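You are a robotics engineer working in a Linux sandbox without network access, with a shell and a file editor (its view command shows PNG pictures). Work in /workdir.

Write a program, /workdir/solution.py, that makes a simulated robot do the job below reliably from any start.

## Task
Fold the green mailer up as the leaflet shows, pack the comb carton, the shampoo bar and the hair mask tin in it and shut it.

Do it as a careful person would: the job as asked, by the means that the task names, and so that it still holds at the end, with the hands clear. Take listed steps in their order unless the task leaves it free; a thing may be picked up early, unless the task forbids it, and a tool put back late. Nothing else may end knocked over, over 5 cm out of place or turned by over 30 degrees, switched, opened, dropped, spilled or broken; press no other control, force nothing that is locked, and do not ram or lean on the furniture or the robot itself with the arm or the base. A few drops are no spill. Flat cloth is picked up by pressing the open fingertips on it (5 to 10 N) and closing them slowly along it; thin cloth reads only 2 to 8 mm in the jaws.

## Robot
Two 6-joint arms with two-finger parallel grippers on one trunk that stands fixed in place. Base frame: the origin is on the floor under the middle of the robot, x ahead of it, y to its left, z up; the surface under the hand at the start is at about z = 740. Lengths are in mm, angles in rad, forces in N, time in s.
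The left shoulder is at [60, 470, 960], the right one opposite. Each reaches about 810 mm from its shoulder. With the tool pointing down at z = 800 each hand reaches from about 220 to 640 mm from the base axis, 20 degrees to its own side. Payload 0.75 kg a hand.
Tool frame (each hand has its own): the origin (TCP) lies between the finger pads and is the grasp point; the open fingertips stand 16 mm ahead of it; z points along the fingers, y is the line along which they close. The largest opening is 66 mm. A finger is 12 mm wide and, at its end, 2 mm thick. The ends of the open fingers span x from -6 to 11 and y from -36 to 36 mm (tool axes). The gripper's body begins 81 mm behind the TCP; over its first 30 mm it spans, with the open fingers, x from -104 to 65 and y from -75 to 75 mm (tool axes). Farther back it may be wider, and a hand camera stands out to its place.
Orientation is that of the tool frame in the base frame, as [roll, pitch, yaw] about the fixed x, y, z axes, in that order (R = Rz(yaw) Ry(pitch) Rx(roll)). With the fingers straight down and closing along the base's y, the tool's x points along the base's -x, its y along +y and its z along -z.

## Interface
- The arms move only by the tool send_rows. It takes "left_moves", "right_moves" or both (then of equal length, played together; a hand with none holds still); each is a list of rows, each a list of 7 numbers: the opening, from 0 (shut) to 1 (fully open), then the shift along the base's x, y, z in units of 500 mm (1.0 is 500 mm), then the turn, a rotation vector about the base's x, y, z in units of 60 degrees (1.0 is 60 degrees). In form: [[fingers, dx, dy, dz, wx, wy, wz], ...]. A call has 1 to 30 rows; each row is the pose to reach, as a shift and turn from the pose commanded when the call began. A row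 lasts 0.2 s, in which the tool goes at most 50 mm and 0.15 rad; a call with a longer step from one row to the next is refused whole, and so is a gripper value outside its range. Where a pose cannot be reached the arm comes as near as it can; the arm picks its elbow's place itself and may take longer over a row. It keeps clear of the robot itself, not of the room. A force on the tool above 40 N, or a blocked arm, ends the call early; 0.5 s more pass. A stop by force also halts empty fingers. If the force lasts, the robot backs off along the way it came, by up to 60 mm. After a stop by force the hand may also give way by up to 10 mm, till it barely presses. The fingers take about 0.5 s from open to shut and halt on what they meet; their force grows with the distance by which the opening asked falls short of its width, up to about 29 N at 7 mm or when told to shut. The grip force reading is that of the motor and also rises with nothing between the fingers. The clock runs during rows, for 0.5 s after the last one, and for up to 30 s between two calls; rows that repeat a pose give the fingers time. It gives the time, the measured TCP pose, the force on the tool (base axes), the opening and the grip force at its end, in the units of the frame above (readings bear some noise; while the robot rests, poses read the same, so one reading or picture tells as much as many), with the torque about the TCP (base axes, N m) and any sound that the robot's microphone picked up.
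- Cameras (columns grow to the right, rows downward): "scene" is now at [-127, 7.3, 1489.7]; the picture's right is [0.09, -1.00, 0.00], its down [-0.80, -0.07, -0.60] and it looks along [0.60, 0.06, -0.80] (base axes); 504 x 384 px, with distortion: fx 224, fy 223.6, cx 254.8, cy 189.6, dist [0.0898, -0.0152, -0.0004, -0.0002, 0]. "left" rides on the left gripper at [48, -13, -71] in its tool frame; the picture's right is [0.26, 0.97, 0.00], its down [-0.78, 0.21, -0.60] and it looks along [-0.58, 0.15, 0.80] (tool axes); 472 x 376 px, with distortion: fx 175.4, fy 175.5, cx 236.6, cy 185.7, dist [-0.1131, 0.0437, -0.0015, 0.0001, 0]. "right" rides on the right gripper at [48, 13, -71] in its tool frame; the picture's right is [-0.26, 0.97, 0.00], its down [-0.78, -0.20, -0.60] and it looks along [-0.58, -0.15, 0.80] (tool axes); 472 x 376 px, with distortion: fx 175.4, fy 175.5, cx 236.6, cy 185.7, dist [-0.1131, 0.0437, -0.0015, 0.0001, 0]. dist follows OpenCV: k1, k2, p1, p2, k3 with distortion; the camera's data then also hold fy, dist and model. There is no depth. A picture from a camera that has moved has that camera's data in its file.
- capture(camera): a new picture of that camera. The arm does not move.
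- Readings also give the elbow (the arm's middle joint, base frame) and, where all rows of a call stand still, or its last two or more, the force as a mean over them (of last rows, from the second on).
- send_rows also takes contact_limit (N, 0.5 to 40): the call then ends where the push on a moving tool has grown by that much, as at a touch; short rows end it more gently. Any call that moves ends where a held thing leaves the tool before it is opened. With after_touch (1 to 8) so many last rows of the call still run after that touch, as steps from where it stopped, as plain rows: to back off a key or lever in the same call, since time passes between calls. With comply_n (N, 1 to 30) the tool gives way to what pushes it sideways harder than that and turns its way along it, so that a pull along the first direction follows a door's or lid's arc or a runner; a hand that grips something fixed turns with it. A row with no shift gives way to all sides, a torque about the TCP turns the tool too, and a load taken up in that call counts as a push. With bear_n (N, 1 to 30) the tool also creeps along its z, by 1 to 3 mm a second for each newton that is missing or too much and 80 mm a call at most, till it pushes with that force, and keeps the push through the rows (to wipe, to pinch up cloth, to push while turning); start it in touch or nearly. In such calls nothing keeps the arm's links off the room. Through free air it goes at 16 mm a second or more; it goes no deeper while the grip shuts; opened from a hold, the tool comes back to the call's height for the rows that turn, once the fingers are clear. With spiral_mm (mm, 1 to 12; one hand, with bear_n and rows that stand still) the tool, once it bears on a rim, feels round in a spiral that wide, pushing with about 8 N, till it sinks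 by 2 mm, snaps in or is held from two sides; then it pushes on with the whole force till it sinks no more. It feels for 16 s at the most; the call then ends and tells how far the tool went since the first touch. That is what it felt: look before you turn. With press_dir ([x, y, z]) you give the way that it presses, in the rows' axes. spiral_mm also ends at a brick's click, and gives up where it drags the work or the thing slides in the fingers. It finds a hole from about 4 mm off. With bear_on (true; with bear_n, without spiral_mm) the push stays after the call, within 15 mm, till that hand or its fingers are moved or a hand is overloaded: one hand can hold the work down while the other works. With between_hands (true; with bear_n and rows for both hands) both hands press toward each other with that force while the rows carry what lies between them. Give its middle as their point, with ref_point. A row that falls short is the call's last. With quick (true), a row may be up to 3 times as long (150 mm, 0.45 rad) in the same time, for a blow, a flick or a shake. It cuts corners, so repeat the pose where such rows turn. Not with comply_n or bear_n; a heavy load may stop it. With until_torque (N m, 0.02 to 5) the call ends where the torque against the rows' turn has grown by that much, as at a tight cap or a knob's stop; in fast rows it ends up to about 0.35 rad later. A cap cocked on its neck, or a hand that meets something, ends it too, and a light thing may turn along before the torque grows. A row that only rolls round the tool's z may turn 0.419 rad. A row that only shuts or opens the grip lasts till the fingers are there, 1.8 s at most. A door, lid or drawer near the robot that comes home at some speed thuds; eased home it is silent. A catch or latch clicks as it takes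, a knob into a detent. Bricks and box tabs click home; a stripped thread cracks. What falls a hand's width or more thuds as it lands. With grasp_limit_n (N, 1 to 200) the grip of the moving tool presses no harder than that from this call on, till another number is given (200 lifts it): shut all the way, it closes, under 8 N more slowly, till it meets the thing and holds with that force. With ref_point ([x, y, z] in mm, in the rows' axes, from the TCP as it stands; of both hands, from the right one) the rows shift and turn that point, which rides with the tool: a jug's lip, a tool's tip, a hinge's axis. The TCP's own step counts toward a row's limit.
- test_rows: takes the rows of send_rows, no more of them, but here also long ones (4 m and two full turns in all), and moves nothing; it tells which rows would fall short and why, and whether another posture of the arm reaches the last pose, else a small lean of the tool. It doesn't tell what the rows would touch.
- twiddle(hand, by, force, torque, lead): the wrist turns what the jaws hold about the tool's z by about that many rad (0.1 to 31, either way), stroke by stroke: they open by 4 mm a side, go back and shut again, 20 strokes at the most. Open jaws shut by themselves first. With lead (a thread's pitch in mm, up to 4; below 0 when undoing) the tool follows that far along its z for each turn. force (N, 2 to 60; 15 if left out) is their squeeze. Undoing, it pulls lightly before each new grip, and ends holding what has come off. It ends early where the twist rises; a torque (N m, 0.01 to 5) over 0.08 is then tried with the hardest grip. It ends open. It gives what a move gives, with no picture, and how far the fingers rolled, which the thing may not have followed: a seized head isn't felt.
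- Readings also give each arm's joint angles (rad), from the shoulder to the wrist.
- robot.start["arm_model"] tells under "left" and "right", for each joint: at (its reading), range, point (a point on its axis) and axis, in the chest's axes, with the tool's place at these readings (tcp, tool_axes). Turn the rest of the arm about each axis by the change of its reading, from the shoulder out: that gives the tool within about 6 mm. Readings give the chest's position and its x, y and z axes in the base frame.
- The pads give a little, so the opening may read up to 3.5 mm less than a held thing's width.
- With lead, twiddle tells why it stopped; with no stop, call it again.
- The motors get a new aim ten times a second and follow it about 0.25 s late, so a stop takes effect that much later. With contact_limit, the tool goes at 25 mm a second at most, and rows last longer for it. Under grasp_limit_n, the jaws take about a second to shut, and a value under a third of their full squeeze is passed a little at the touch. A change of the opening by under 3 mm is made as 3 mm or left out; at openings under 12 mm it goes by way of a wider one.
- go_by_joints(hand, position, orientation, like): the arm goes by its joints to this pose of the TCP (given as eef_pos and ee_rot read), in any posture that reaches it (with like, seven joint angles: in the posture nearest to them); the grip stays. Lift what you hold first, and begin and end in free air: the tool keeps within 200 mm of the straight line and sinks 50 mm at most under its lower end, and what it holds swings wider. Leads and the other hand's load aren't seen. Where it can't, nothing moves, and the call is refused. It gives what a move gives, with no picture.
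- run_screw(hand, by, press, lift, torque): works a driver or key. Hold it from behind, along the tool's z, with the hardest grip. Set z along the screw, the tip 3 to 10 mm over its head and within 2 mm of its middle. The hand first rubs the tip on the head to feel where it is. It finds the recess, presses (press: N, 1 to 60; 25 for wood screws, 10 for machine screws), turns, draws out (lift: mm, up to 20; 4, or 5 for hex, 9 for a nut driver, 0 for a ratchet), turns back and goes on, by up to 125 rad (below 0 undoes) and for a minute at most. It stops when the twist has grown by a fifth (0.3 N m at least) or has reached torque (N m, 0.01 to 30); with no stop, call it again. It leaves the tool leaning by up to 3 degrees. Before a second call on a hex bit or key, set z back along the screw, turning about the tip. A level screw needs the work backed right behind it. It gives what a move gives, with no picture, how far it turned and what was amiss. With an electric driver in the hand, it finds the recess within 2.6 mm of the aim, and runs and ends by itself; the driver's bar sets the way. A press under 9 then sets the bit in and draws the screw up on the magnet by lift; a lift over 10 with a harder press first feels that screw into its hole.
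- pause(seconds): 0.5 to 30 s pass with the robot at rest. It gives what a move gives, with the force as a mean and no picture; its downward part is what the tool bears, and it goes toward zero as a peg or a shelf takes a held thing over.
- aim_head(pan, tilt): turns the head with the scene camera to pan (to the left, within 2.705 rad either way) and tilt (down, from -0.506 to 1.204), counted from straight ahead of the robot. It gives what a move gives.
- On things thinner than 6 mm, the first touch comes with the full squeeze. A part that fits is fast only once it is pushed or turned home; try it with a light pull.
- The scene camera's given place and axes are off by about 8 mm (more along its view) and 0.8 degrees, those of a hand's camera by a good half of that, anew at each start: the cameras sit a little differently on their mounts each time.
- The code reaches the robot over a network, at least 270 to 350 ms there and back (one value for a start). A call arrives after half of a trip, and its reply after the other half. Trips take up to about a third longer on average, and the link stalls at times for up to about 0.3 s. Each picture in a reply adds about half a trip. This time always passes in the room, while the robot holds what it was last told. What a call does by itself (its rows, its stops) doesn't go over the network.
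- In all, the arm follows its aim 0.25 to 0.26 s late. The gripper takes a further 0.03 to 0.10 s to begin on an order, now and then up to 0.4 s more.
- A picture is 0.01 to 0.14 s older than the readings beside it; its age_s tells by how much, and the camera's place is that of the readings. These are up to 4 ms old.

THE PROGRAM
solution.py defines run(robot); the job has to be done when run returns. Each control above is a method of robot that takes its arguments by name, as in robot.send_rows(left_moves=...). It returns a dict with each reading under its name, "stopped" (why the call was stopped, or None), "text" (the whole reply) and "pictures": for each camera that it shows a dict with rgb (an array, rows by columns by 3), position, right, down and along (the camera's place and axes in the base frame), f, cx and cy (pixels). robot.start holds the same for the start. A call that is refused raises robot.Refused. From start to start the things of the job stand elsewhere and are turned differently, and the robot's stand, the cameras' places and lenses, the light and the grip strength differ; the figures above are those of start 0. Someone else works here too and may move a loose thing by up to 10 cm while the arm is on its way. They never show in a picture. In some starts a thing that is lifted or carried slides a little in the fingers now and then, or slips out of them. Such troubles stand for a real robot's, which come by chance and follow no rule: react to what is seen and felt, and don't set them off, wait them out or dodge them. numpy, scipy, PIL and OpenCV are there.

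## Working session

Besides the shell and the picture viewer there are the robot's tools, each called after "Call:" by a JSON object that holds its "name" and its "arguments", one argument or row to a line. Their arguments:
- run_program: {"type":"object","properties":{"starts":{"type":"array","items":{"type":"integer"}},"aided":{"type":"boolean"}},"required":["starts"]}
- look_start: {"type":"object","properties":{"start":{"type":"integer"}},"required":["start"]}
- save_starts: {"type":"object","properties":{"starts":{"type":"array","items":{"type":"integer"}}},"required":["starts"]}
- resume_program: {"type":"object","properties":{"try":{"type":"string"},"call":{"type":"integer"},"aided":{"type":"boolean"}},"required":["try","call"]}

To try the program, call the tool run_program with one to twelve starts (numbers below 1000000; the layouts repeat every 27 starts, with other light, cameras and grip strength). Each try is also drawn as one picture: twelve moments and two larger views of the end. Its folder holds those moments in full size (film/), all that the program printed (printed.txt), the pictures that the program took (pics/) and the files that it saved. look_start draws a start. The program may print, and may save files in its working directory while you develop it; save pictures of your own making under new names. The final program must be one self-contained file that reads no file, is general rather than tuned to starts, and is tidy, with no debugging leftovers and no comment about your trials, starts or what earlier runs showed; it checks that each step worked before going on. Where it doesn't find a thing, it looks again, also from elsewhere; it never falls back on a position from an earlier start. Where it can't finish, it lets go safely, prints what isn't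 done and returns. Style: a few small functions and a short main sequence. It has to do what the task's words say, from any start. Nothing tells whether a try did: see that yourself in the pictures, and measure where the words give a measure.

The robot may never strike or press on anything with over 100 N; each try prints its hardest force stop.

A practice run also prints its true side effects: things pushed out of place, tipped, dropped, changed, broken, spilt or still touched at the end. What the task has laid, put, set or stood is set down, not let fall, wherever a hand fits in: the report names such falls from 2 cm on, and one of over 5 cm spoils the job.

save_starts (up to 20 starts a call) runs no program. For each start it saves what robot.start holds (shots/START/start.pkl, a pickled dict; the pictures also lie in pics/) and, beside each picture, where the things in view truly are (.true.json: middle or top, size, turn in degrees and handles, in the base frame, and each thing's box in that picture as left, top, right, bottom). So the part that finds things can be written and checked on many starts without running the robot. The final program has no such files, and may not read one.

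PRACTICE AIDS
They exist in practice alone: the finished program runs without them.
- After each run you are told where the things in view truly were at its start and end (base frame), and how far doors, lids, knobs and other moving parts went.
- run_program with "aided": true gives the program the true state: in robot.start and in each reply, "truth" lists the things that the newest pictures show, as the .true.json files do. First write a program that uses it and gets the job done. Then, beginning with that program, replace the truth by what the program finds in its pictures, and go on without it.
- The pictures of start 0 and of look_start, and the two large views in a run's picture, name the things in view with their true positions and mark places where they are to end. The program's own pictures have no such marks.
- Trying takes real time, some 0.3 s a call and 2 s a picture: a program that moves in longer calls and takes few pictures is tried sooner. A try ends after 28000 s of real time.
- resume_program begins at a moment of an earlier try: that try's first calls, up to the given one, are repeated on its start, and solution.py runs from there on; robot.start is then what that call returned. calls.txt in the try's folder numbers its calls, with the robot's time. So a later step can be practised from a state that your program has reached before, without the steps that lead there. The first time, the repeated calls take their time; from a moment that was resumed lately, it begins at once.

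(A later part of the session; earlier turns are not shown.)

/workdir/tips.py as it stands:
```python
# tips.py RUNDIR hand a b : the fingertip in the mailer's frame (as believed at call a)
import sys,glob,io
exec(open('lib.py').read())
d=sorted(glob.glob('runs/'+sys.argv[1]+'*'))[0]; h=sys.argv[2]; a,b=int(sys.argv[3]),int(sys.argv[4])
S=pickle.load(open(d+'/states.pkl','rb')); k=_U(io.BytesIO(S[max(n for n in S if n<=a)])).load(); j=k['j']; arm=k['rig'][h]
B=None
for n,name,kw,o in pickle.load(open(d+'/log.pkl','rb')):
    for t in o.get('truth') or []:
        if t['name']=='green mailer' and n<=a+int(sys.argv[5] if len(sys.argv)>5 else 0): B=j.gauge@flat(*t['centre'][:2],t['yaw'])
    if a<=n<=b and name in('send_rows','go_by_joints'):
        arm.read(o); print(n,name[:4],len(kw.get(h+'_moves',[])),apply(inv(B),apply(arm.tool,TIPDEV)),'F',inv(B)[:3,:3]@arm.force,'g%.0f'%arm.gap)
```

Call:
{"name": "run_program", "arguments": {
  "starts": [200,201,204,138,139,140],
  "aided": true
}}

```text
start 200: the program ran to its end; ended at 937 s after 306 calls; force stops 0; side effects: none; picture: runs/095_start200/film.png
truly, at the start (base frame, mm): green mailer middle [388.0, -117.0, 741.0], turned -119.0 degrees; comb carton middle [605.0, 161.0, 748.0], turned -67.0 degrees; green mailer inside top [391.0, -119.0, 743.0], turned -119.0 degrees; shampoo bar middle [366.0, 145.0, 750.0], turned -83.0 degrees; hair mask tin middle [497.0, 172.0, 749.0], turned 87.0 degrees; green mailer front wall middle [305.0, -71.0, 741.0], turned to 0.0 degrees (shut 90.0, open 0.0); green mailer right front ear middle [250.0, -174.0, 741.0], turned to -0.0 degrees (shut 90.0, open 0.0); green mailer left front ear middle [362.0, 30.0, 741.0], turned to -0.0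 degrees (shut 90.0, open 0.0); green mailer right outer wall middle [326.0, -230.0, 741.0], turned to -0.0 degrees (shut 90.0, open 0.0); green mailer left outer wall middle [450.0, -3.0, 741.0], turned to -0.0 degrees (shut 90.0, open 0.0); green mailer back wall middle [471.0, -162.0, 741.0], turned to -0.0 degrees (shut 90.0, open 0.0); green mailer right wall top middle [307.0, -264.0, 741.0], turned to 0.0 degrees (shut 90.0, open 0.0); green mailer left wall top middle [468.0, 31.0, 741.0], turned to 0.0 degrees (shut 90.0, open 0.0); green mailer right back ear middle [414.0, -263.0, 741.0], turned to 0.0 degrees (shut 90.0, open 0.0); green mailer left back ear middle [525.0, -59.0, 741.0], turned to 0.0 degrees (shut 90.0, open 0.0); green mailer right inner wall middle [289.0, -297.0, 741.0], turned to 0.0 degrees (shut 90.0, open 0.0)
truly, at the end (base frame, mm): green mailer right wall top middle [439.0, -105.0, 812.0], turned to 90.4 degrees (shut 90.0, open 0.0); green mailer right outer wall middle [439.0, -109.0, 777.0], turned to 89.6 degrees (shut 90.0, open 0.0); green mailer left wall top middle [418.0, 74.0, 812.0], turned to 91.6 degrees (shut 90.0, open 0.0); green mailer left outer wall middle [417.0, 77.0, 777.0], turned to 89.6 degrees (shut 90.0, open 0.0); green mailer left inner wall middle [418.0, 70.0, 777.0], turned to 87.8 degrees (shut 90.0, open 0.0); green mailer lid middle [429.0, -16.0, 810.0], turned to 91.3 degrees (shut 90.0, open 0.0); green mailer front wall middle [369.0, -23.0, 777.0], turned to 89.3 degrees (shut 90.0, open 0.0)
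truly, parts that move: green mailer front wall turns from 90 (shut) to 0 (open) degrees: 0 at the start, 0 to 153.7 on the way, 89.3 at the end; green mailer right front ear turns from 90 (shut) to 0 (open) degrees: -0 at the start, -51.3 to 123.6 on the way, 89.5 at the end; green mailer left front ear turns from 90 (shut) to 0 (open) degrees: -0 at the start, -51.3 to 122.7 on the way, 89.5 at the end; green mailer right outer wall turns from 90 (shut) to 0 (open) degrees: -0 at the start, -0 to 90.3 on the way, 89.6 at the end; green mailer left outer wall turns from 90 (shut) to 0 (open) degrees: -0 at the start, -0 to 90.4 on the way, 89.6 at the end; green mailer back wall turns from 90 (shut) to 0 (open) degrees: -0 at the start, -0.6 to 92.3 on the way, 91 at the end; green mailer right wall top turns from 90 (shut) to 0 (open) degrees: 0 at the start, 0 to 96.7 on the way, 90.4 at the end; green mailer left wall top turns from 90 (shut) to 0 (open) degrees: 0 at the start, 0 to 99.3 on the way, 91.6 at the end

start 201: the program ran to its end; ended at 981 s after 316 calls; force stops 0; side effects: none; picture: runs/095_start201/film.png
truly, at the start (base frame, mm): green mailer middle [357.0, -157.0, 741.0], turned -117.0 degrees; comb carton middle [441.0, 167.0, 748.0], turned -130.0 degrees; green mailer inside top [361.0, -158.0, 743.0], turned -117.0 degrees; shampoo bar middle [594.0, 53.0, 750.0], turned -111.0 degrees; hair mask tin middle [321.0, 94.0, 749.0], turned -115.0 degrees; green mailer left inner wall middle [452.0, 27.0, 741.0], turned to 0.0 degrees (shut 90.0, open 0.0); green mailer back wall middle [442.0, -200.0, 741.0], turned to -0.0 degrees (shut 90.0, open 0.0); green mailer left wall top middle [434.0, -7.0,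 741.0], turned to 0.0 degrees (shut 90.0, open 0.0); green mailer left front ear middle [328.0, -11.0, 741.0], turned to -0.0 degrees (shut 90.0, open 0.0); green mailer front wall middle [274.0, -114.0, 741.0], turned to 0.0 degrees (shut 90.0, open 0.0); green mailer right outer wall middle [298.0, -271.0, 741.0], turned to -0.0 degrees (shut 90.0, open 0.0); green mailer right back ear middle [387.0, -303.0, 741.0], turned to 0.0 degrees (shut 90.0, open 0.0); green mailer left outer wall middle [416.0, -42.0, 741.0], turned to -0.0 degrees (shut 90.0, open 0.0); green mailer left back ear middle [493.0, -96.0, 741.0], turned to 0.0 degrees (shut 90.0, open 0.0); green mailer lid middle [524.0, -242.0, 741.0], turned to -0.0 degrees (shut 90.0, open 0.0); green mailer right wall top middle [281.0, -306.0, 741.0], turned to 0.0 degrees (shut 90.0, open 0.0)
truly, at the end (base frame, mm): green mailer right wall top middle [430.0, -114.0, 813.0], turned to 90.1 degrees (shut 90.0, open 0.0); green mailer right outer wall middle [430.0, -117.0, 777.0], turned to 89.6 degrees (shut 90.0, open 0.0); green mailer left wall top middle [413.0, 65.0, 813.0], turned to 88.5 degrees (shut 90.0, open 0.0); green mailer left outer wall middle [412.0, 69.0, 777.0], turned to 89.6 degrees (shut 90.0, open 0.0); green mailer left inner wall middle [413.0, 62.0, 778.0], turned to 90.9 degrees (shut 90.0, open 0.0); green mailer lid middle [421.0, -24.0, 810.0], turned to 91.2 degrees (shut 90.0, open 0.0); green mailer front wall middle [362.0, -30.0, 777.0], turned to 89.3 degrees (shut 90.0, open 0.0)
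truly, parts that move: green mailer left inner wall turns from 90 (shut) to 0 (open) degrees: 0 at the start, 0 to 109.6 on the way, 90.9 at the end; green mailer back wall turns from 90 (shut) to 0 (open) degrees: -0 at the start, -0.6 to 92.4 on the way, 91.1 at the end; green mailer left wall top turns from 90 (shut) to 0 (open) degrees: 0 at the start, 0 to 97.9 on the way, 88.5 at the end; green mailer left front ear turns from 90 (shut) to 0 (open) degrees: -0 at the start, -64.6 to 126.7 on the way, 89.5 at the end; green mailer front wall turns from 90 (shut) to 0 (open) degrees: 0 at the start, 0 to 157.7 on the way, 89.3 at the end; green mailer right outer wall turns from 90 (shut) to 0 (open) degrees: -0 at the start, -0 to 90.4 on the way, 89.6 at the end; green mailer right back ear turns from 90 (shut) to 0 (open) degrees: 0 at the start, 0 to 162.2 on the way, 89.5 at the end; green mailer left outer wall turns from 90 (shut) to 0 (open) degrees: -0 at the start, -0 to 90.3 on the way, 89.6 at the end

start 204: the program ran to its end; ended at 953 s after 305 calls; force stops 0; side effects: none; picture: runs/095_start204/film.png
truly, at the start (base frame, mm): green mailer middle [319.0, -130.0, 741.0], turned -63.0 degrees; comb carton middle [566.0, 238.0, 748.0], turned -43.0 degrees; green mailer inside top [323.0, -128.0, 743.0], turned -63.0 degrees; shampoo bar middle [293.0, 233.0, 750.0], turned 2.0 degrees; hair mask tin middle [386.0, 181.0, 749.0], turned -169.0 degrees; green mailer back wall middle [403.0, -87.0, 741.0], turned to -0.0 degrees (shut 90.0, open 0.0); green mailer left back ear middle [349.0, 16.0, 741.0], turned to 0.0 degrees (shut 90.0, open 0.0); green mailer left outer wall middle [260.0, -16.0, 741.0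], turned to -0.0 degrees (shut 90.0, open 0.0); green mailer front wall middle [235.0, -173.0, 741.0], turned to 0.0 degrees (shut 90.0, open 0.0); green mailer left lid wing middle [436.0, 52.0, 741.0], turned to 0.0 degrees (shut 90.0, open 0.0); green mailer right back ear middle [455.0, -191.0, 741.0], turned to 0.0 degrees (shut 90.0, open 0.0); green mailer right outer wall middle [378.0, -245.0, 741.0], turned to -0.0 degrees (shut 90.0, open 0.0); green mailer lid middle [486.0, -45.0, 741.0], turned to -0.0 degrees (shut 90.0, open 0.0); green mailer left wall top middle [242.0, 19.0, 741.0], turned to 0.0 degrees (shut 90.0, open 0.0); green mailer left front ear middle [183.0, -69.0, 741.0], turned to -0.0 degrees (shut 90.0, open 0.0); green mailer right front ear middle [289.0, -276.0, 741.0], turned to -0.0 degrees (shut 90.0, open 0.0)
truly, at the end (base frame, mm): green mailer right wall top middle [419.0, -107.0, 813.0], turned to 88.1 degrees (shut 90.0, open 0.0); green mailer right outer wall middle [419.0, -110.0, 777.0], turned to 89.6 degrees (shut 90.0, open 0.0); green mailer right inner wall middle [419.0, -103.0, 778.0], turned to 91.3 degrees (shut 90.0, open 0.0); green mailer left wall top middle [417.0, 74.0, 813.0], turned to 89.3 degrees (shut 90.0, open 0.0); green mailer left outer wall middle [417.0, 77.0, 777.0], turned to 89.6 degrees (shut 90.0, open 0.0); green mailer left inner wall middle [417.0, 70.0, 778.0], turned to 90.1 degrees (shut 90.0, open 0.0); green mailer lid middle [418.0, -17.0, 810.0], turned to 91.2 degrees (shut 90.0, open 0.0); green mailer front wall middle [358.0, -17.0, 777.0], turned to 89.3 degrees (shut 90.0, open 0.0)
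truly, parts that move: green mailer back wall turns from 90 (shut) to 0 (open) degrees: -0 at the start, -0.5 to 92.4 on the way, 91.1 at the end; green mailer left back ear turns from 90 (shut) to 0 (open) degrees: 0 at the start, 0 to 105.5 on the way, 89.5 at the end; green mailer left outer wall turns from 90 (shut) to 0 (open) degrees: -0 at the start, -0 to 90.3 on the way, 89.6 at the end; green mailer front wall turns from 90 (shut) to 0 (open) degrees: 0 at the start, 0 to 158.9 on the way, 89.3 at the end; green mailer left lid wing turns from 90 (shut) to 0 (open) degrees: 0 at the start, 0 to 172 on the way, 98.9 at the end; green mailer right back ear turns from 90 (shut) to 0 (open) degrees: 0 at the start, 0 to 161.5 on the way, 89.5 at the end; green mailer right outer wall turns from 90 (shut) to 0 (open) degrees: -0 at the start, -0.1 to 90.3 on the way, 89.6 at the end; green mailer lid turns from 90 (shut) to 0 (open) degrees: -0 at the start, -1.5 to 91.2 on the way, 91.2 at the end

start 138: the program ran to its end; ended at 1022 s after 342 calls; force stops 0; side effects: none; picture: runs/095_start138/film.png
truly, at the start (base frame, mm): green mailer middle [343.0, -100.0, 741.0], turned -106.0 degrees; comb carton middle [564.0, 165.0, 748.0], turned 141.0 degrees; green mailer inside top [347.0, -101.0, 743.0], turned -106.0 degrees; shampoo bar middle [304.0, 251.0, 750.0], turned -176.0 degrees; hair mask tin middle [441.0, 270.0, 749.0], turned -106.0 degrees; green mailer front wall middle [253.0, -73.0, 741.0], turned to 0.0 degrees (shut 90.0, open 0.0); green mailer back wall middle [434.0, -126.0, 741.0], turned to -0.0 degrees (shut 90.0, open 0.0); green mailer right outer wall middle [307.0, -223.0, 741.0], turned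 to -0.0 degrees (shut 90.0, open 0.0); green mailer right front ear middle [221.0, -185.0, 741.0], turned to -0.0 degrees (shut 90.0, open 0.0); green mailer right back ear middle [400.0, -237.0, 741.0], turned to 0.0 degrees (shut 90.0, open 0.0); green mailer left inner wall middle [401.0, 98.0, 741.0], turned to 0.0 degrees (shut 90.0, open 0.0); green mailer left outer wall middle [379.0, 24.0, 741.0], turned to -0.0 degrees (shut 90.0, open 0.0); green mailer right wall top middle [296.0, -261.0, 741.0], turned to 0.0 degrees (shut 90.0, open 0.0); green mailer left front ear middle [286.0, 38.0, 741.0], turned to -0.0 degrees (shut 90.0, open 0.0); green mailer left back ear middle [465.0, -14.0, 741.0], turned to 0.0 degrees (shut 90.0, open 0.0); green mailer left wall top middle [390.0, 62.0, 741.0], turned to 0.0 degrees (shut 90.0, open 0.0)
truly, at the end (base frame, mm): green mailer right wall top middle [424.0, -111.0, 813.0], turned to 89.9 degrees (shut 90.0, open 0.0); green mailer right outer wall middle [424.0, -114.0, 777.0], turned to 89.6 degrees (shut 90.0, open 0.0); green mailer left wall top middle [425.0, 69.0, 813.0], turned to 86.2 degrees (shut 90.0, open 0.0); green mailer left outer wall middle [425.0, 73.0, 777.0], turned to 89.6 degrees (shut 90.0, open 0.0); green mailer left inner wall middle [425.0, 66.0, 778.0], turned to 93.2 degrees (shut 90.0, open 0.0); green mailer lid middle [425.0, -21.0, 810.0], turned to 91.2 degrees (shut 90.0, open 0.0); green mailer front wall middle [365.0, -21.0, 777.0], turned to 89.3 degrees (shut 90.0, open 0.0)
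truly, parts that move: green mailer front wall turns from 90 (shut) to 0 (open) degrees: 0 at the start, 0 to 151.6 on the way, 89.3 at the end; green mailer back wall turns from 90 (shut) to 0 (open) degrees: -0 at the start, -0.3 to 92.3 on the way, 91.1 at the end; green mailer right outer wall turns from 90 (shut) to 0 (open) degrees: -0 at the start, -0 to 90.3 on the way, 89.6 at the end; green mailer right front ear turns from 90 (shut) to 0 (open) degrees: -0 at the start, -43.9 to 123.2 on the way, 89.5 at the end; green mailer right back ear turns from 90 (shut) to 0 (open) degrees: 0 at the start, 0 to 160.5 on the way, 89.5 at the end; green mailer left inner wall turns from 90 (shut) to 0 (open) degrees: 0 at the start, 0 to 109.4 on the way, 93.2 at the end; green mailer left outer wall turns from 90 (shut) to 0 (open) degrees: -0 at the start, -0 to 90.3 on the way, 89.6 at the end; green mailer right wall top turns from 90 (shut) to 0 (open) degrees: 0 at the start, 0 to 91.1 on the way, 89.9 at the end

start 139: the program ran to its end; ended at 1015 s after 331 calls; force stops 0; side effects: none; picture: runs/095_start139/film.png
truly, at the start (base frame, mm): green mailer middle [336.0, -100.0, 741.0], turned -71.0 degrees; comb carton middle [579.0, 148.0, 748.0], turned -115.0 degrees; green mailer inside top [340.0, -98.0, 743.0], turned -71.0 degrees; shampoo bar middle [340.0, 215.0, 750.0], turned 106.0 degrees; hair mask tin middle [505.0, 260.0, 749.0], turned 81.0 degrees; green mailer front wall middle [247.0, -131.0, 741.0], turned to 0.0 degrees (shut 90.0, open 0.0); green mailer back wall middle [426.0, -69.0, 741.0], turned to -0.0 degrees (shut 90.0, open 0.0); green mailer right outer wall middle [379.0, -222.0, 741.0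], turned to -0.0 degrees (shut 90.0, open 0.0); green mailer left inner wall middle [269.0, 95.0, 741.0], turned to 0.0 degrees (shut 90.0, open 0.0); green mailer left outer wall middle [294.0, 22.0, 741.0], turned to -0.0 degrees (shut 90.0, open 0.0); green mailer right front ear middle [287.0, -240.0, 741.0], turned to -0.0 degrees (shut 90.0, open 0.0); green mailer left back ear middle [386.0, 41.0, 741.0], turned to 0.0 degrees (shut 90.0, open 0.0); green mailer right back ear middle [462.0, -179.0, 741.0], turned to 0.0 degrees (shut 90.0, open 0.0); green mailer left front ear middle [210.0, -20.0, 741.0], turned to -0.0 degrees (shut 90.0, open 0.0); green mailer left wall top middle [281.0, 59.0, 741.0], turned to 0.0 degrees (shut 90.0, open 0.0); green mailer right wall top middle [391.0, -258.0, 741.0], turned to 0.0 degrees (shut 90.0, open 0.0)
truly, at the end (base frame, mm): green mailer right wall top middle [440.0, -106.0, 813.0], turned to 89.3 degrees (shut 90.0, open 0.0); green mailer left wall top middle [414.0, 73.0, 812.0], turned to 92.4 degrees (shut 90.0, open 0.0); green mailer right outer wall middle [440.0, -109.0, 777.0], turned to 89.6 degrees (shut 90.0, open 0.0); green mailer left outer wall middle [413.0, 76.0, 777.0], turned to 89.6 degrees (shut 90.0, open 0.0); green mailer left inner wall middle [414.0, 69.0, 777.0], turned to 87.0 degrees (shut 90.0, open 0.0); green mailer lid middle [427.0, -16.0, 810.0], turned to 91.2 degrees (shut 90.0, open 0.0); green mailer front wall middle [368.0, -25.0, 777.0], turned to 89.3 degrees (shut 90.0, open 0.0)
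truly, parts that move: green mailer front wall turns from 90 (shut) to 0 (open) degrees: 0 at the start, 0 to 158.7 on the way, 89.3 at the end; green mailer back wall turns from 90 (shut) to 0 (open) degrees: -0 at the start, -0.7 to 92.3 on the way, 91.1 at the end; green mailer right outer wall turns from 90 (shut) to 0 (open) degrees: -0 at the start, -0 to 90.3 on the way, 89.6 at the end; green mailer left inner wall turns from 90 (shut) to 0 (open) degrees: 0 at the start, 0 to 99.1 on the way, 87 at the end; green mailer left outer wall turns from 90 (shut) to 0 (open) degrees: -0 at the start, -0 to 90.3 on the way, 89.6 at the end; green mailer right front ear turns from 90 (shut) to 0 (open) degrees: -0 at the start, -67.8 to 124.2 on the way, 89.5 at the end; green mailer left back ear turns from 90 (shut) to 0 (open) degrees: 0 at the start, 0 to 106.2 on the way, 89.5 at the end; green mailer right back ear turns from 90 (shut) to 0 (open) degrees: 0 at the start, 0 to 161.2 on the way, 89.5 at the end

start 140: the program ran to its end; ended at 298 s after 111 calls; force stops 0; side effects: none; picture: runs/095_start140/film.png
truly, at the start (base frame, mm): green mailer middle [307.0, -153.0, 741.0], turned -118.0 degrees; comb carton middle [555.0, -45.0, 748.0], turned 176.0 degrees; green mailer inside top [311.0, -155.0, 743.0], turned -118.0 degrees; shampoo bar middle [333.0, 109.0, 750.0], turned 79.0 degrees; hair mask tin middle [502.0, 80.0, 749.0], turned 101.0 degrees; green mailer back wall middle [391.0, -198.0, 741.0], turned to -0.0 degrees (shut 90.0, open 0.0); green mailer lid middle [473.0, -241.0, 741.0], turned to -0.0 degrees (shut 90.0, open 0.0); green mailer right back ear middle [335.0, -300.0, 741.0], turned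 to 0.0 degrees (shut 90.0, open 0.0); green mailer left back ear middle [444.0, -94.0, 741.0], turned to 0.0 degrees (shut 90.0, open 0.0); green mailer right outer wall middle [247.0, -267.0, 741.0], turned to -0.0 degrees (shut 90.0, open 0.0); green mailer right lid wing middle [422.0, -337.0, 741.0], turned to 0.0 degrees (shut 90.0, open 0.0); green mailer left outer wall middle [367.0, -39.0, 741.0], turned to -0.0 degrees (shut 90.0, open 0.0); green mailer left lid wing middle [524.0, -145.0, 741.0], turned to 0.0 degrees (shut 90.0, open 0.0); green mailer left inner wall middle [404.0, 29.0, 741.0], turned to 0.0 degrees (shut 90.0, open 0.0); green mailer front wall middle [224.0, -109.0, 741.0], turned to 0.0 degrees (shut 90.0, open 0.0); green mailer left wall top middle [386.0, -5.0, 741.0], turned to 0.0 degrees (shut 90.0, open 0.0)
truly, at the end (base frame, mm): green mailer middle [402.0, -98.0, 742.0], turned -159.0 degrees; comb carton middle [352.0, -766.0, 748.0], turned 59.0 degrees; green mailer inside top [403.0, -102.0, 743.0], turned -159.0 degrees; shampoo bar middle [350.0, -640.0, 750.0], turned 60.0 degrees; hair mask tin middle [480.0, -635.0, 749.0], turned 1.0 degrees; green mailer back wall middle [436.0, -187.0, 742.0], turned to -0.0 degrees (shut 90.0, open 0.0); green mailer front wall middle [370.0, -17.0, 762.0], turned to 35.6 degrees (shut 90.0, open 0.0); green mailer right back ear middle [339.0, -223.0, 764.0], turned to 58.7 degrees (shut 90.0, open 0.0); green mailer left outer wall middle [522.0, -51.0, 742.0], turned to 0.0 degrees (shut 90.0, open 0.0); green mailer left back ear middle [544.0, -143.0, 742.0], turned to 0.8 degrees (shut 90.0, open 0.0); green mailer left front ear middle [479.0, 24.0, 762.0], turned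 to 1.1 degrees (shut 90.0, open 0.0); green mailer right outer wall middle [282.0, -145.0, 742.0], turned to 0.0 degrees (shut 90.0, open 0.0); green mailer right front ear middle [262.0, -60.0, 761.0], turned to 0.0 degrees (shut 90.0, open 0.0); green mailer lid middle [470.0, -273.0, 742.0], turned to -0.0 degrees (shut 90.0, open 0.0); green mailer left wall top middle [558.0, -37.0, 742.0], turned to 0.3 degrees (shut 90.0, open 0.0); green mailer right wall top middle [246.0, -160.0, 742.0], turned to -0.0 degrees (shut 90.0, open 0.0)
truly, parts that move: green mailer back wall turns from 90 (shut) to 0 (open) degrees: -0 at the start, -0.5 to 10.8 on the way, -0 at the end; green mailer lid turns from 90 (shut) to 0 (open) degrees: -0 at the start, -0 to 0.9 on the way, -0 at the end; green mailer right back ear turns from 90 (shut) to 0 (open) degrees: 0 at the start, 0 to 89.3 on the way, 58.7 at the end; green mailer left back ear turns from 90 (shut) to 0 (open) degrees: 0 at the start, 0 to 1.4 on the way, 0.8 at the end; green mailer right outer wall turns from 90 (shut) to 0 (open) degrees: -0 at the start, -0.2 to 2.1 on the way, 0 at the end; green mailer right lid wing turns from 90 (shut) to 0 (open) degrees: 0 at the start, 0 to 0.2 on the way, 0.2 at the end; green mailer left outer wall turns from 90 (shut) to 0 (open) degrees: -0 at the start, -0 to 2.1 on the way, 0 at the end; green mailer left lid wing turns from 90 (shut) to 0 (open) degrees: 0 at the start, 0 to 1.4 on the way, 1.3 at the end
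```

```bash
cd /workdir && python3 an.py 095 | grep -v "^ *$" | cut -c1-620; tail -25 runs/095_start140/out.txt | cut -c1-260
```

```text
095_start138 ph:_ ph:20 rfw:61 rfw:90 fbe:104/86 fls:80/90 diw:86/62/_ {187 mv2 fit0.47 err2} ls:80/_ A+.01 fbe:89/89 diw:_/80/68 ls:80/80 ps:80/80 ps:80/90 {317 mv4 fit0.45 err2} st:-1/62/98/98 comb[-3 -5 11] t0 sham[0 -6 29] t0 hair[1 -5 48] t0 e:91/88/89/_/86/89/98/98 1020s clicks ['183', '183', '229', '229'] 
095_start139 ph:_ ph:21 rfw:68 rfw:91 fbe:105/88 fls:81/91 diw:86/67/_ ls:81/_ fbe:89/90 diw:_/83/71 ls:83/79 ps:83/79 ps:83/89 st:-1/63/99/99 comb[0 -4 11] t0 sham[-2 -1 29] t0 hair[-1 -2 48] t0 e:91/_/89/_/92/89/_/99 1013s clicks ['175', '175', '229', '229'] 
095_start140 ph:_ ph:20 {99 mv1 fit0.83 err6} {105 mv6 fit0.36 err6} rfw:42 {111 mv51 fit0.71 err0} rfw:35 
  EXC the front wall does not stay up [('g', 1773), ('raise_walls', 1072), ('g', 1773), ('raise_front_wall', 1034), ('require', 29)]
   clicks [] ['peel_handle@78', 'take_handle@87', 'under_front_wall@92', 'raise_front_wall@99']
095_start200 ph:_ ph:20 rfw:65 rfw:91 fbe:105/88 fls:81/_ diw:86/70/_ {168 mv4 fit0.49 err0} ls:81/_ fbe:89/89 diw:_/82/71 ls:82/80 ps:82/80 ps:82/90 st:-1/63/99/98 comb[-4 -5 11] t0 sham[-3 -1 29] t0 hair[-2 0 48] t0 e:91/_/89/_/91/90/98/98 935s clicks ['163', '163', '210', '210'] 
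095_start201 ph:_ ph:_ ph:19 rfw:63 rfw:91 fbe:105/88 fls:82/91 diw:88/65/_ ls:81/_ fbe:89/91 diw:_/82/69 ls:82/79 ps:82/79 ps:82/91 st:-1/62/99/98 comb[0 -5 11] t0 sham[0 -3 29] t0 hair[-1 -1 48] t0 e:91/_/89/_/88/90/99/98 979s clicks ['176', '176', '221', '221'] 
095_start204 ph:_ ph:19 rfw:66 rfw:92 M:fold_back_ear/l/0.09 fbe:105/88 fls:81/91 diw:86/66/_ {171 mv4 fit0.47 err2} ls:80/_ fbe:89/90 diw:_/82/65 ls:82/80 ps:82/80 ps:82/89 st:-1/63/99/98 comb[0 -3 11] t0 sham[-1 -3 28] t0 hair[0 -1 47] t0 e:91/_/89/_/89/88/98/98 952s clicks ['167', '167', '209', '209'] 
   [64] hair mask tin moved [0.4 4.7] err[-0.4  1.8] 0
   [72] comb carton moved [-5.6 -0.3] err[-0.4  1.4] -0
>> raise_walls
KEPT at call 78
>> peel_handle
KEPT at call 78
   [82] moved [-0.5  2.3 -0.5] fit0.79 err[-0.5  2.3 -0.5]
[82 224s] peel_handle box[307, -153, 742] -118 t0 |  | r [116  87  32] e[0 0 0] F[3 0 6] g60
   [87] moved [-3.6  0.5  0.1] fit0.80 err[-0.1  1.5 -0.4] rbe 22(21)
[87 235s] peel_handle box[310, -150, 742] -118 t0 | rbe20 | r [117  88  67] e[-1  0 -1] F[10  9 -6] g54
>> take_handle
KEPT at call 87
   [92] moved [-0.9 -1.5  0. ] fit0.80 err[-1.   0.8  0.3]
[92 253s] raise_walls box[369, -44, 743] -142 t1 | lbe1 rbe89 | r [91 90 39] e[0 0 0] F[ -9 -11   2] g2
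>> under_front_wall
KEPT at call 92
   [99] moved [-1.1  0.8  0.3] fit0.83 err[-6.   1.2  0.6] F 11(9) rbe 51(59)
[99 274s] under_front_wall box[371, -48, 742] -142 t1 | F8 lfe1 lbe1 rbe59 lw1 | l [ -13 -111   18] e[ 0  0 -2] F[ 0 -2 -3] g40 | r [-8 45  3] e[2 1 1] F[ 8  3 23] g0
>> raise_front_wall
KEPT at call 99
   [105] moved [-1.   6.4 -2.2] fit0.36 err[-6.1  5.6 -1.6] F 58(42) ALT -0.13 F0
[105 277s] raise_front_wall box[373, -49, 752] -142 t11 | F42 B10 lfe1 lbe1 rbe59 LO2 RO2 lw1 | l [-13 -83  60] e[ 2 -5 -6] F[-13  13   6] g23 | r [-9 39  6] e[2 2 4] F[ 5  2 16] g0
   [111] moved [ 11.7  51.1 -15. ] fit0.71 err[-0.2 -0.2  0.4] F 61(36) lfe -21(1) rfe -36(0)
[111 296s] raise_front_wall box[402, -98, 742] -159 t0 | F35 lfe1 rbe58 | l [ -20 -173  111] e[-2 -2 -2] F[ 9 -9 -8] g23 | r [-4 21 91] e[ 1  0 -2] F[11  9 -6] g0
EXC the front wall does not stay up [('g', 1773), ('raise_walls', 1072), ('g', 1773), ('raise_front_wall', 1034), ('require', 29)]
```

View /workdir/runs/095_start140/film.png

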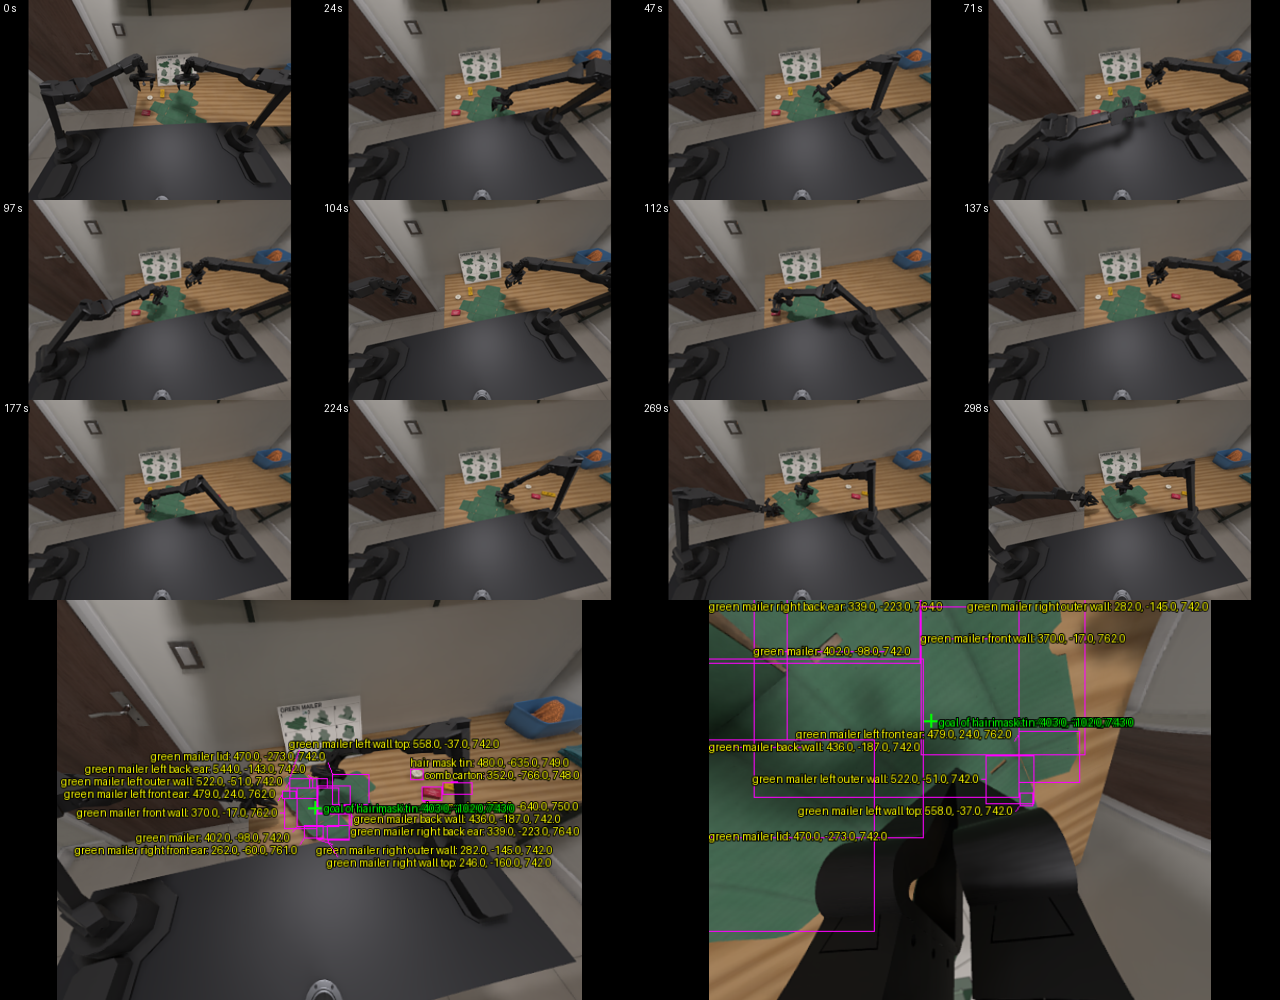

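```bash
cd /workdir && for d in runs/0[89]*; do [ -f $d/out.txt ] && grep -h "raise_front_wall box" $d/out.txt | head -1 | sed "s|^|${d:5} |" | cut -c1-200; done; python3 tips.py 095_start140 left 99 111 | head -30;  python3 tips.py 095_start140 right 97 111 | head -30
```

```text
080_start116 [123 325s] raise_front_wall box[382, -59, 746] -143 t4 | F54 B4 lbe1 rbe59 lw1 | l [-15 -81  62] e[ 2 -3 -4] F[-15  12   7] g23 | r [-8 45  3] e[3 7 1] F[-1 -5 14] g0
080_start122 [118 325s] raise_front_wall box[379, -58, 743] -144 t1 | F65 B1 lbe1 rbe59 lw1 | l [-13 -76  61] e[ 3 -3 -5] F[-14  10   5] g22 | r [-10  44   3] e[1 4 1] F[ 6  1 14] g0
080_start123 [120 317s] raise_front_wall box[377, -58, 744] -142 t3 | F62 B2 lbe1 rbe59 lw1 | l [-17 -75  63] e[ 2 -3 -3] F[-13  12   6] g22 | r [-13  45   3] e[2 3 1] F[ 4  1 14] g0
080_start124 [117 324s] raise_front_wall box[382, -56, 743] -143 t2 | F63 B1 rbe59 lw1 | l [-14 -76  62] e[ 2 -3 -4] F[-10   9   7] g23 | r [-10  44   3] e[3 3 1] F[ 2 -2 15] g0
080_start125 [116 305s] raise_front_wall box[381, -55, 744] -144 t2 | F64 B2 lbe1 rbe59 lw1 | l [-11 -78  63] e[ 2 -4 -3] F[-13  12   6] g22 | r [-6 43  3] e[2 5 1] F[ 3 -1 15] g0
080_start126 [127 314s] raise_front_wall box[374, -62, 741] -145 t0 | F67 lfe1 lbe1 rbe59 lw1 | l [-15 -78  64] e[ 1 -1 -2] F[-13  12   9] g22 | r [-11  41   2] e[0 6 0] F[-2 -5 15] g0
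087_start116 [130 336s] raise_front_wall box[379, -61, 744] -142 t2 | F59 B2 lbe1 rbe59 lw1 | l [-17 -78  62] e[ 1 -3 -4] F[-14  12   6] g23 | r [-12  47   2] e[2 6 0] F[ 4 -1 13] g0
087_start127 [122 293s] raise_front_wall box[381, -59, 743] -145 t1 | F66 B1 rbe59 lw1 | l [-14 -78  62] e[ 3 -2 -3] F[-11  10   6] g22 | r [-9 43  5] e[2 5 3] F[ 1 -3 17] g0
087_start128 [121 320s] raise_front_wall box[377, -58, 744] -141 t2 | F63 B2 lfe1 lbe1 rbe59 lw1 | l [-16 -77  62] e[ 2 -4 -4] F[-14  10   5] g22 | r [-10  44   5] e[1 3 3] F[10  4 14] g0
087_start130 [130 328s] raise_front_wall box[371, -60, 744] -143 t2 | F64 B2 lbe1 rbe59 | l [-17 -76  62] e[ 2 -2 -3] F[-13  10   6] g22 | r [-14  44   4] e[0 4 2] F[ 5  1 14] g0
087_start131 [124 320s] raise_front_wall box[381, -58, 743] -144 t1 | F64 B1 lfe1 lbe1 rbe59 lw1 | l [-13 -78  63] e[ 2 -3 -3] F[-11  10   6] g22 | r [-9 43  1] e[ 3  5 -1] F[-1 -6 14] g0
087_start132 [107 274s] raise_front_wall box[370, -57, 743] -143 t1 | F63 B1 lbe1 rbe59 lw1 | l [-18 -76  61] e[ 1 -3 -5] F[-12  12   7] g22 | r [-10  46   3] e[4 3 1] F[ 2 -3 14] g0
088_start116 [119 320s] raise_front_wall box[383, -65, 742] -142 t0 | F61 lbe1 rbe59 lw1 | l [-18 -83  63] e[ 0 -2 -3] F[-12  11   7] g23 | r [-13  43   2] e[1 9 0] F[ 7  0 14] g0
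088_start127 [122 294s] raise_front_wall box[384, -64, 742] -144 t1 | F67 rbe59 lw1 | l [-15 -78  62] e[ 3 -3 -4] F[-11  10   5] g22 | r [-10  37   5] e[2 5 3] F[-2 -4 16] g0
088_start128 [128 339s] raise_front_wall box[373, -61, 744] -142 t2 | F63 B2 lfe1 rbe59 lw1 | l [-17 -77  63] e[ 2 -3 -3] F[-12  11   5] g23 | r [-13  43   5] e[2 3 3] F[-1 -2 14] g0
088_start129 [128 333s] raise_front_wall box[375, -55, 744] -143 t2 | F62 B2 lbe1 rbe59 lw1 | l [-16 -76  62] e[ 1 -2 -4] F[-11  11   6] g23 | r [-11  45   3] e[1 4 1] F[ 6  2 14] g0
088_start133 [136 351s] raise_front_wall box[419, -40, 741] -134 t0 | F60 B3 rbe59 rw1 | l [-13 -83  62] e[ 0 -2 -4] F[-9 11  7] g22 | r [28 31  2] e[3 6 0] F[ 6 -1 15] g0
088_start134 [130 343s] raise_front_wall box[375, -57, 742] -142 t1 | F68 lfe1 lbe1 rbe59 lw1 | l [-18 -76  62] e[ 2 -3 -4] F[-13  10   5] g22 | r [-12  43   3] e[1 3 1] F[-2 -4 16] g0
088_start135 [119 321s] raise_front_wall box[379, -59, 742] -145 t1 | F67 lbe1 rbe58 lw1 | l [-11 -78  63] e[ 2 -1 -3] F[-12  12   5] g22 | r [-6 39  2] e[0 6 0] F[ 2 -3 13] g0
090_start116 [119 320s] raise_front_wall box[384, -64, 742] -143 t0 | F60 rbe59 lw1 | l [-16 -83  63] e[ 1 -2 -3] F[-12  11   6] g22 | r [-12  42   2] e[1 8 0] F[ 4 -3 14] g0
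090_start127 [122 294s] raise_front_wall box[385, -62, 742] -145 t1 | F65 lbe1 rbe59 lw1 | l [-13 -79  61] e[ 2 -3 -5] F[-11   9   6] g22 | r [-6 40  5] e[2 5 3] F[ 1 -3 19] g0
090_start133 [118 318s] raise_front_wall box[381, -51, 744] -143 t2 | F62 B2 lfe1 lbe1 rbe59 lw1 | l [-15 -76  63] e[ 1 -3 -3] F[-13  12   6] g22 | r [-7 48  2] e[3 4 0] F[-4 -7 16] g0
090_start135 [119 320s] raise_front_wall box[380, -58, 742] -145 t0 | F65 lfe1 lbe1 rbe59 lw1 | l [-11 -80  63] e[ 2 -2 -3] F[-12  11   6] g22 | r [-6 38  2] e[0 5 0] F[ 5  1 12] g0
090_start136 [119 318s] raise_front_wall box[379, -53, 742] -142 t1 | F66 lbe1 rbe59 lw1 | l [-17 -75  62] e[ 1 -1 -4] F[-11  10   6] g22 | r [-9 42  4] e[2 3 2] F[ 2 -1 15] g0
090_start137 [125 322s] raise_front_wall box[382, -55, 743] -143 t2 | F66 B1 lfe1 lbe1 rbe59 lw1 | l [-16 -73  62] e[ 1 -1 -4] F[-12  11   5] g23 | r [-12  45   3] e[1 3 1] F[ 5  1 14] g0
093_start200 [116 299s] raise_front_wall box[378, -54, 745] -143 t4 | F63 B3 lbe1 rbe59 lw1 | l [-13 -77  61] e[ 3 -4 -4] F[-13  12   7] g22 | r [-7 44  5] e[1 2 3] F[ 4  2 16] g0
093_start201 [143 377s] raise_front_wall box[403, -46, 742] -134 t0 | F55 B2 rbe59 rw1 | l [-11 -88  58] e[ 0 -8 -8] F[-8  8  6] g23 | r [28 30  3] e[4 5 1] F[ 0 -3 12] g0
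093_start204 [118 323s] raise_front_wall box[385, -60, 743] -143 t1 | F65 B1 lfe1 lbe1 rbe59 lw1 | l [-17 -77  62] e[ 1 -3 -4] F[-13  12   5] g22 | r [-12  42   2] e[3 3 0] F[ 6  2 13] g0
095_start138 [129 339s] raise_front_wall box[377, -60, 745] -144 t3 | F61 B3 lfe1 lbe1 rbe59 lw1 | l [-15 -77  63] e[ 2 -2 -3] F[-13  10   4] g22 | r [-12  44   4] e[1 2 2] F[ 3 -2 16] g0
095_start139 [132 359s] raise_front_wall box[376, -56, 743] -143 t2 | F68 B1 lbe1 rbe59 lw1 | l [-15 -74  62] e[ 1 -2 -4] F[-11  11   7] g22 | r [-12  47   4] e[1 2 2] F[ 2  0 16] g0
095_start140 [105 277s] raise_front_wall box[373, -49, 752] -142 t11 | F42 B10 lfe1 lbe1 rbe59 LO2 RO2 lw1 | l [-13 -83  60] e[ 2 -5 -6] F[-13  13   6] g23 | r [-9 39  6] e[2 2 4] F[ 5  2 16] g0
095_start200 [116 301s] raise_front_wall box[375, -55, 745] -143 t4 | F65 B3 lbe1 rbe59 lw1 | l [-16 -75  61] e[ 2 -3 -5] F[-12  12   6] g22 | r [-12  43   6] e[1 2 4] F[ 3  0 16] g0
095_start201 [127 335s] raise_front_wall box[368, -55, 744] -142 t2 | F63 B2 lbe1 rbe59 lw1 | l [-15 -76  62] e[ 2 -1 -4] F[-13  12   6] g23 | r [-12  46   3] e[1 5 1] F[ 2  0 13] g0
095_start204 [119 321s] raise_front_wall box[383, -59, 743] -143 t2 | F66 B1 lfe1 lbe1 rbe59 lw1 | l [-16 -76  62] e[ 3 -3 -4] F[-13  11   6] g22 | r [-12  43   3] e[3 3 1] F[ 2 -3 14] g0
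100 send 6 [-22.5 -74.5  60. ] F [  2.1 -18.3   6.3] g23
106 send 30 [-28.6  -4.   10.9] F [-1.8 -0.4 11.4] g22
107 send 30 [ -62.6 -101.3  111.2] F [-1.1 12.1 -7.3] g23
108 send 1 [ -62.5 -101.5  111.3] F [-1.7 12.3 -8. ] g23
97 send 6 [-14.6  45.9   3. ] F [-8.   2.4 23. ] g0
100 send 6 [-15.1  46.9   5.8] F [-5.4  1.7 16.4] g0
106 send 30 [-15.6  56.8   3. ] F [ 1.   6.  13.5] g0
107 send 30 [ 7.7 79.4 90.7] F [-15.9  -0.8  -6.3] g0
108 send 1 [ 8.  79.4 90.7] F [-14.5  -0.2  -6.5] g0
```

```bash
cd /workdir && cat dry.py; cat go.sh; cat mc.py | head -60; ls runs/095_start140/pics | tail -12
```

```text
# dry.py exp.py [RUN CALL]: plays an experiment on an ideal robot and reports the least clearances
import sys,pickle,glob,io
src=''.join(open(f).read() for f in sorted(glob.glob('src/*.py'))+['dev.py',sys.argv[1]]); open('/tmp/dry_src.py','w').write(src); exec(compile(src,'/tmp/dry_src.py','exec'))
h=open('hand.py').read(); exec(h[h.index('def boxpts'):])
from scipy.spatial import cKDTree
DRY=True; require=lambda *a:None
import json
def ideal(n):
    d={}
    for f in glob.glob(f'shots/{n}/pics/*.true.json'):
        t=json.load(open(f)); d.update({x['name']:x for x in (t if isinstance(t,list) else t.get('things',t))})
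    class R: start=pickle.load(open(f'shots/{n}/start.pkl','rb'))
    rig=Rig(R); j=Job.__new__(Job); j.rig=rig; j.angles={}; P=lambda t:flat(*t['centre'][:2],t['yaw'])
    for h in HANDS: rig[h].q=rig[h].aim=inverse(h,parked(h))
    j.box=P(d['green mailer']); j.goods={g:P(d[g]) for g in GOODS if g in d}; j.head_error=np.eye(4)
    return dict(rig=rig,j=j)
def _dn(s,n,f=draw_near):
    f(s,n); G=s.goods[n]; a=(G[:3,3]-shoulder(LEFT))*[1,1,0]; s.goods[n]=pose(-unit(a)*np.clip(np.linalg.norm(a)-565,40,100))@G; print("DRAG",end=" ")
draw_near=_dn; Rig.squeeze=lambda s,h,f:setattr(s[h],'opening',0)
find=lambda s,n,h:None; holds=lambda s,h,n:True; Job.shot=lambda s,c:(None,None)
find_good=lambda name,*a:JOB[0].goods[name]; colour_mask=lambda *a:np.ones((9,9)); project=lambda p,c,x:x[:,:2]*0+3
k={}
LOW={}; WORST=[9,'']; ROWS=[0]; ANG={}; 
def dry_run(self,**o):
    q,self.queue=self.queue,[]; ROWS[0]+=len(q)
    for row in q:
        P={}
        for h in HANDS:
            T=true_tool(h,row[h][0],self[h].errors); H=handpts(row[h][1]); p=P[h]=apply(T,np.vstack(list(H.values()))); m=(p[:,2]>780)&(p[:,2]<850)
            for n,v in ((h[0]+'.margin',_margin(row[h][0])*100),(h[0]+'.plat',p[m,0].min(initial=999)),(h[0]+'.far',-p[:,0].max()),(h[0]+'.low',apply(T,np.vstack([H[k] for k in('rail','mount','cam')]))[:,2].min()-740)): LOW[n]=min(LOW.get(n,1e9),v)
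            if _margin(row[h][0])<min(.15,WORST[0]): WORST[:]=_margin(row[h][0]),h[0]+str(np.degrees(row[h][0]).astype(int))
        LOW['hh']=min(LOW.get('hh',1e9),cKDTree(P[LEFT]).query(P[RIGHT][::3])[0].min())
    for h in HANDS: self[h].q=self[h].aim.copy()
Rig.run=dry_run; Rig.look=lambda s,c:s.run()
_margin=margin
JOB=[k.get('j')]; _ji=Job.__init__
def ji(s,*a): _ji(s,*a); JOB[0]=s
Job.__init__=ji; _go=Rig.go; HIT={}
def go(self,paths,*a,**kw):
    n0=len(self.queue); _go(self,paths,*a,**kw); j=JOB[0]
    if j is None: return
    for h in HANDS:
        if h not in paths: continue
        if not globals().get('NOHIT'):
          for c in [c for row in self.queue[n0:][::-2] for c in clear(inv(j.box)@true_tool(h,row[h][0],self[h].errors),self[h].opening,j.angles,lim=10) if not c.startswith('fing') or not any(w in c for w in('ear','outer','top','inner'))]:
            n,v=c.rsplit(' ',1); 
            if h in paths and len(paths)==1: HIT[h[0]+'.'+n]=min(HIT.get(h[0]+'.'+n,99),int(v))
Rig.go=go
def tell(rig,label='',cams=(),B=None):
    rig.run(); bad={k:int(v) for k,v in LOW.items() if v<{'margin':5,'plat':195,'far':-700,'low':20,'hh':30}[k.split('.')[-1]]}
    bad.update(HIT); HIT.clear()
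    if bad: print('%5.0fs'%(ROWS[0]*.2),label,bad,WORST[1])
    WORST[:]=9,''
    LOW.clear()
def keep(rig,**k): tell(rig,'keep')
say=lambda *a: print(*a) if not str(a[0]).startswith('  ') else None
if sys.argv[2]=='L': KS=[(n,lambda n=n:ideal(n)) for n in map(int,sys.argv[3:] or range(27))]
else: KS=[(0,lambda:_U(io.BytesIO(pickle.load(open(glob.glob(f'runs/{sys.argv[2]}*')[0]+'/states.pkl','rb'))[int(sys.argv[3])])).load())]
for n,f in KS:
    k=f(); JOB[0]=k['j']; ROWS[0]=0
    try: main(**k); tell(k['rig'],'end'); print(n,'rows time %.0f'%(ROWS[0]*.2))
    except Failed as e: print(n,'FAILED',e,traceback.extract_tb(e.__traceback__)[-2].name,traceback.extract_tb(e.__traceback__)[-2].lineno)
#!/bin/bash
# go.sh exp RUN CALL
./build.sh $1.py && python3 res.py $2 $3
# mc.py N : least joint margins per function, with random calibration errors and a mailer that lies a little off
import sys,glob,pickle,json
N=int(sys.argv[1]); sys.argv=['dry.py','e40.py','L']
s=open('dry.py').read(); exec(s[:s.index("if sys.argv[2]=='L'")])
Rig.go=_go0; rng=np.random.default_rng(1); RES={}
def run0(self,**o):
    self.queue=[]
    for h in HANDS: self[h].q=self[h].aim.copy()
Rig.run=run0; tell=lambda *a,**k:None; say=lambda *a:None
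def caller():
    f=sys._getframe(2)
    while f.f_code.co_name in('travel','hover','trace','park','back_off','watch','carry','tilt'): f=f.f_back
    return '%s:%d'%(f.f_code.co_name,f.f_lineno)
M=[9,None]
def margin(q):
    m=_margin(q)
    if sys._getframe(1).f_code.co_name=='go':
        if m<M[0]: M[:]=m,q
        return 1
    return m
def go(self,paths,*a,**k):
    M[:]=9,None; c=caller()
    try: _go0(self,paths,*a,**k)
    except Failed: M[0]=-1
    if M[1] is not None: RES.setdefault(c+' '+''.join(h[0] for h in paths),[]).append(tuple(M))
Rig.go=go
def loc(self,*a):
    if not hasattr(self,'nom') or apart(self.box,self.last)>15: self.nom=self.box
    self.box=self.last=slid(self.nom,*(rng.normal(size=3)*[7,7,3.5])) if rng.random()<0.5 else self.box
Job.locate=loc
for i in range(N):
    k=ideal(i%27); j=k['j']; JOB[0]=j
    for h in HANDS: j.rig[h].errors=rng.normal(size=18)*ERROR_SPREAD*np.r_[[.7]*6,[.5]*12]
    j.goods={g:flat(*sp,rng.uniform(0,180)) for g,sp in zip(GOODS,[(350,-770),(350,-640),(480,-640)])}; j.bare=STORE
    try:
        for name,step in STEPS[1:]: step(j)
    except Failed as e: print(i,e)
for c,v in RES.items():
    m=np.array([x[0] for x in v])
    if m.min()<0.08: print(c,'n',len(m),'bad',(m<0.02).sum(),'min %.2f med %.2f'%(m.min(),np.median(m)),np.degrees(v[m.argmin()][1]).astype(int))
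132_scene.json
132_scene.png
133_left.json
133_left.png
134_right.json
134_right.png
139_left.json
139_left.png
140_right.json
140_right.png
141_scene.json
141_scene.png
```

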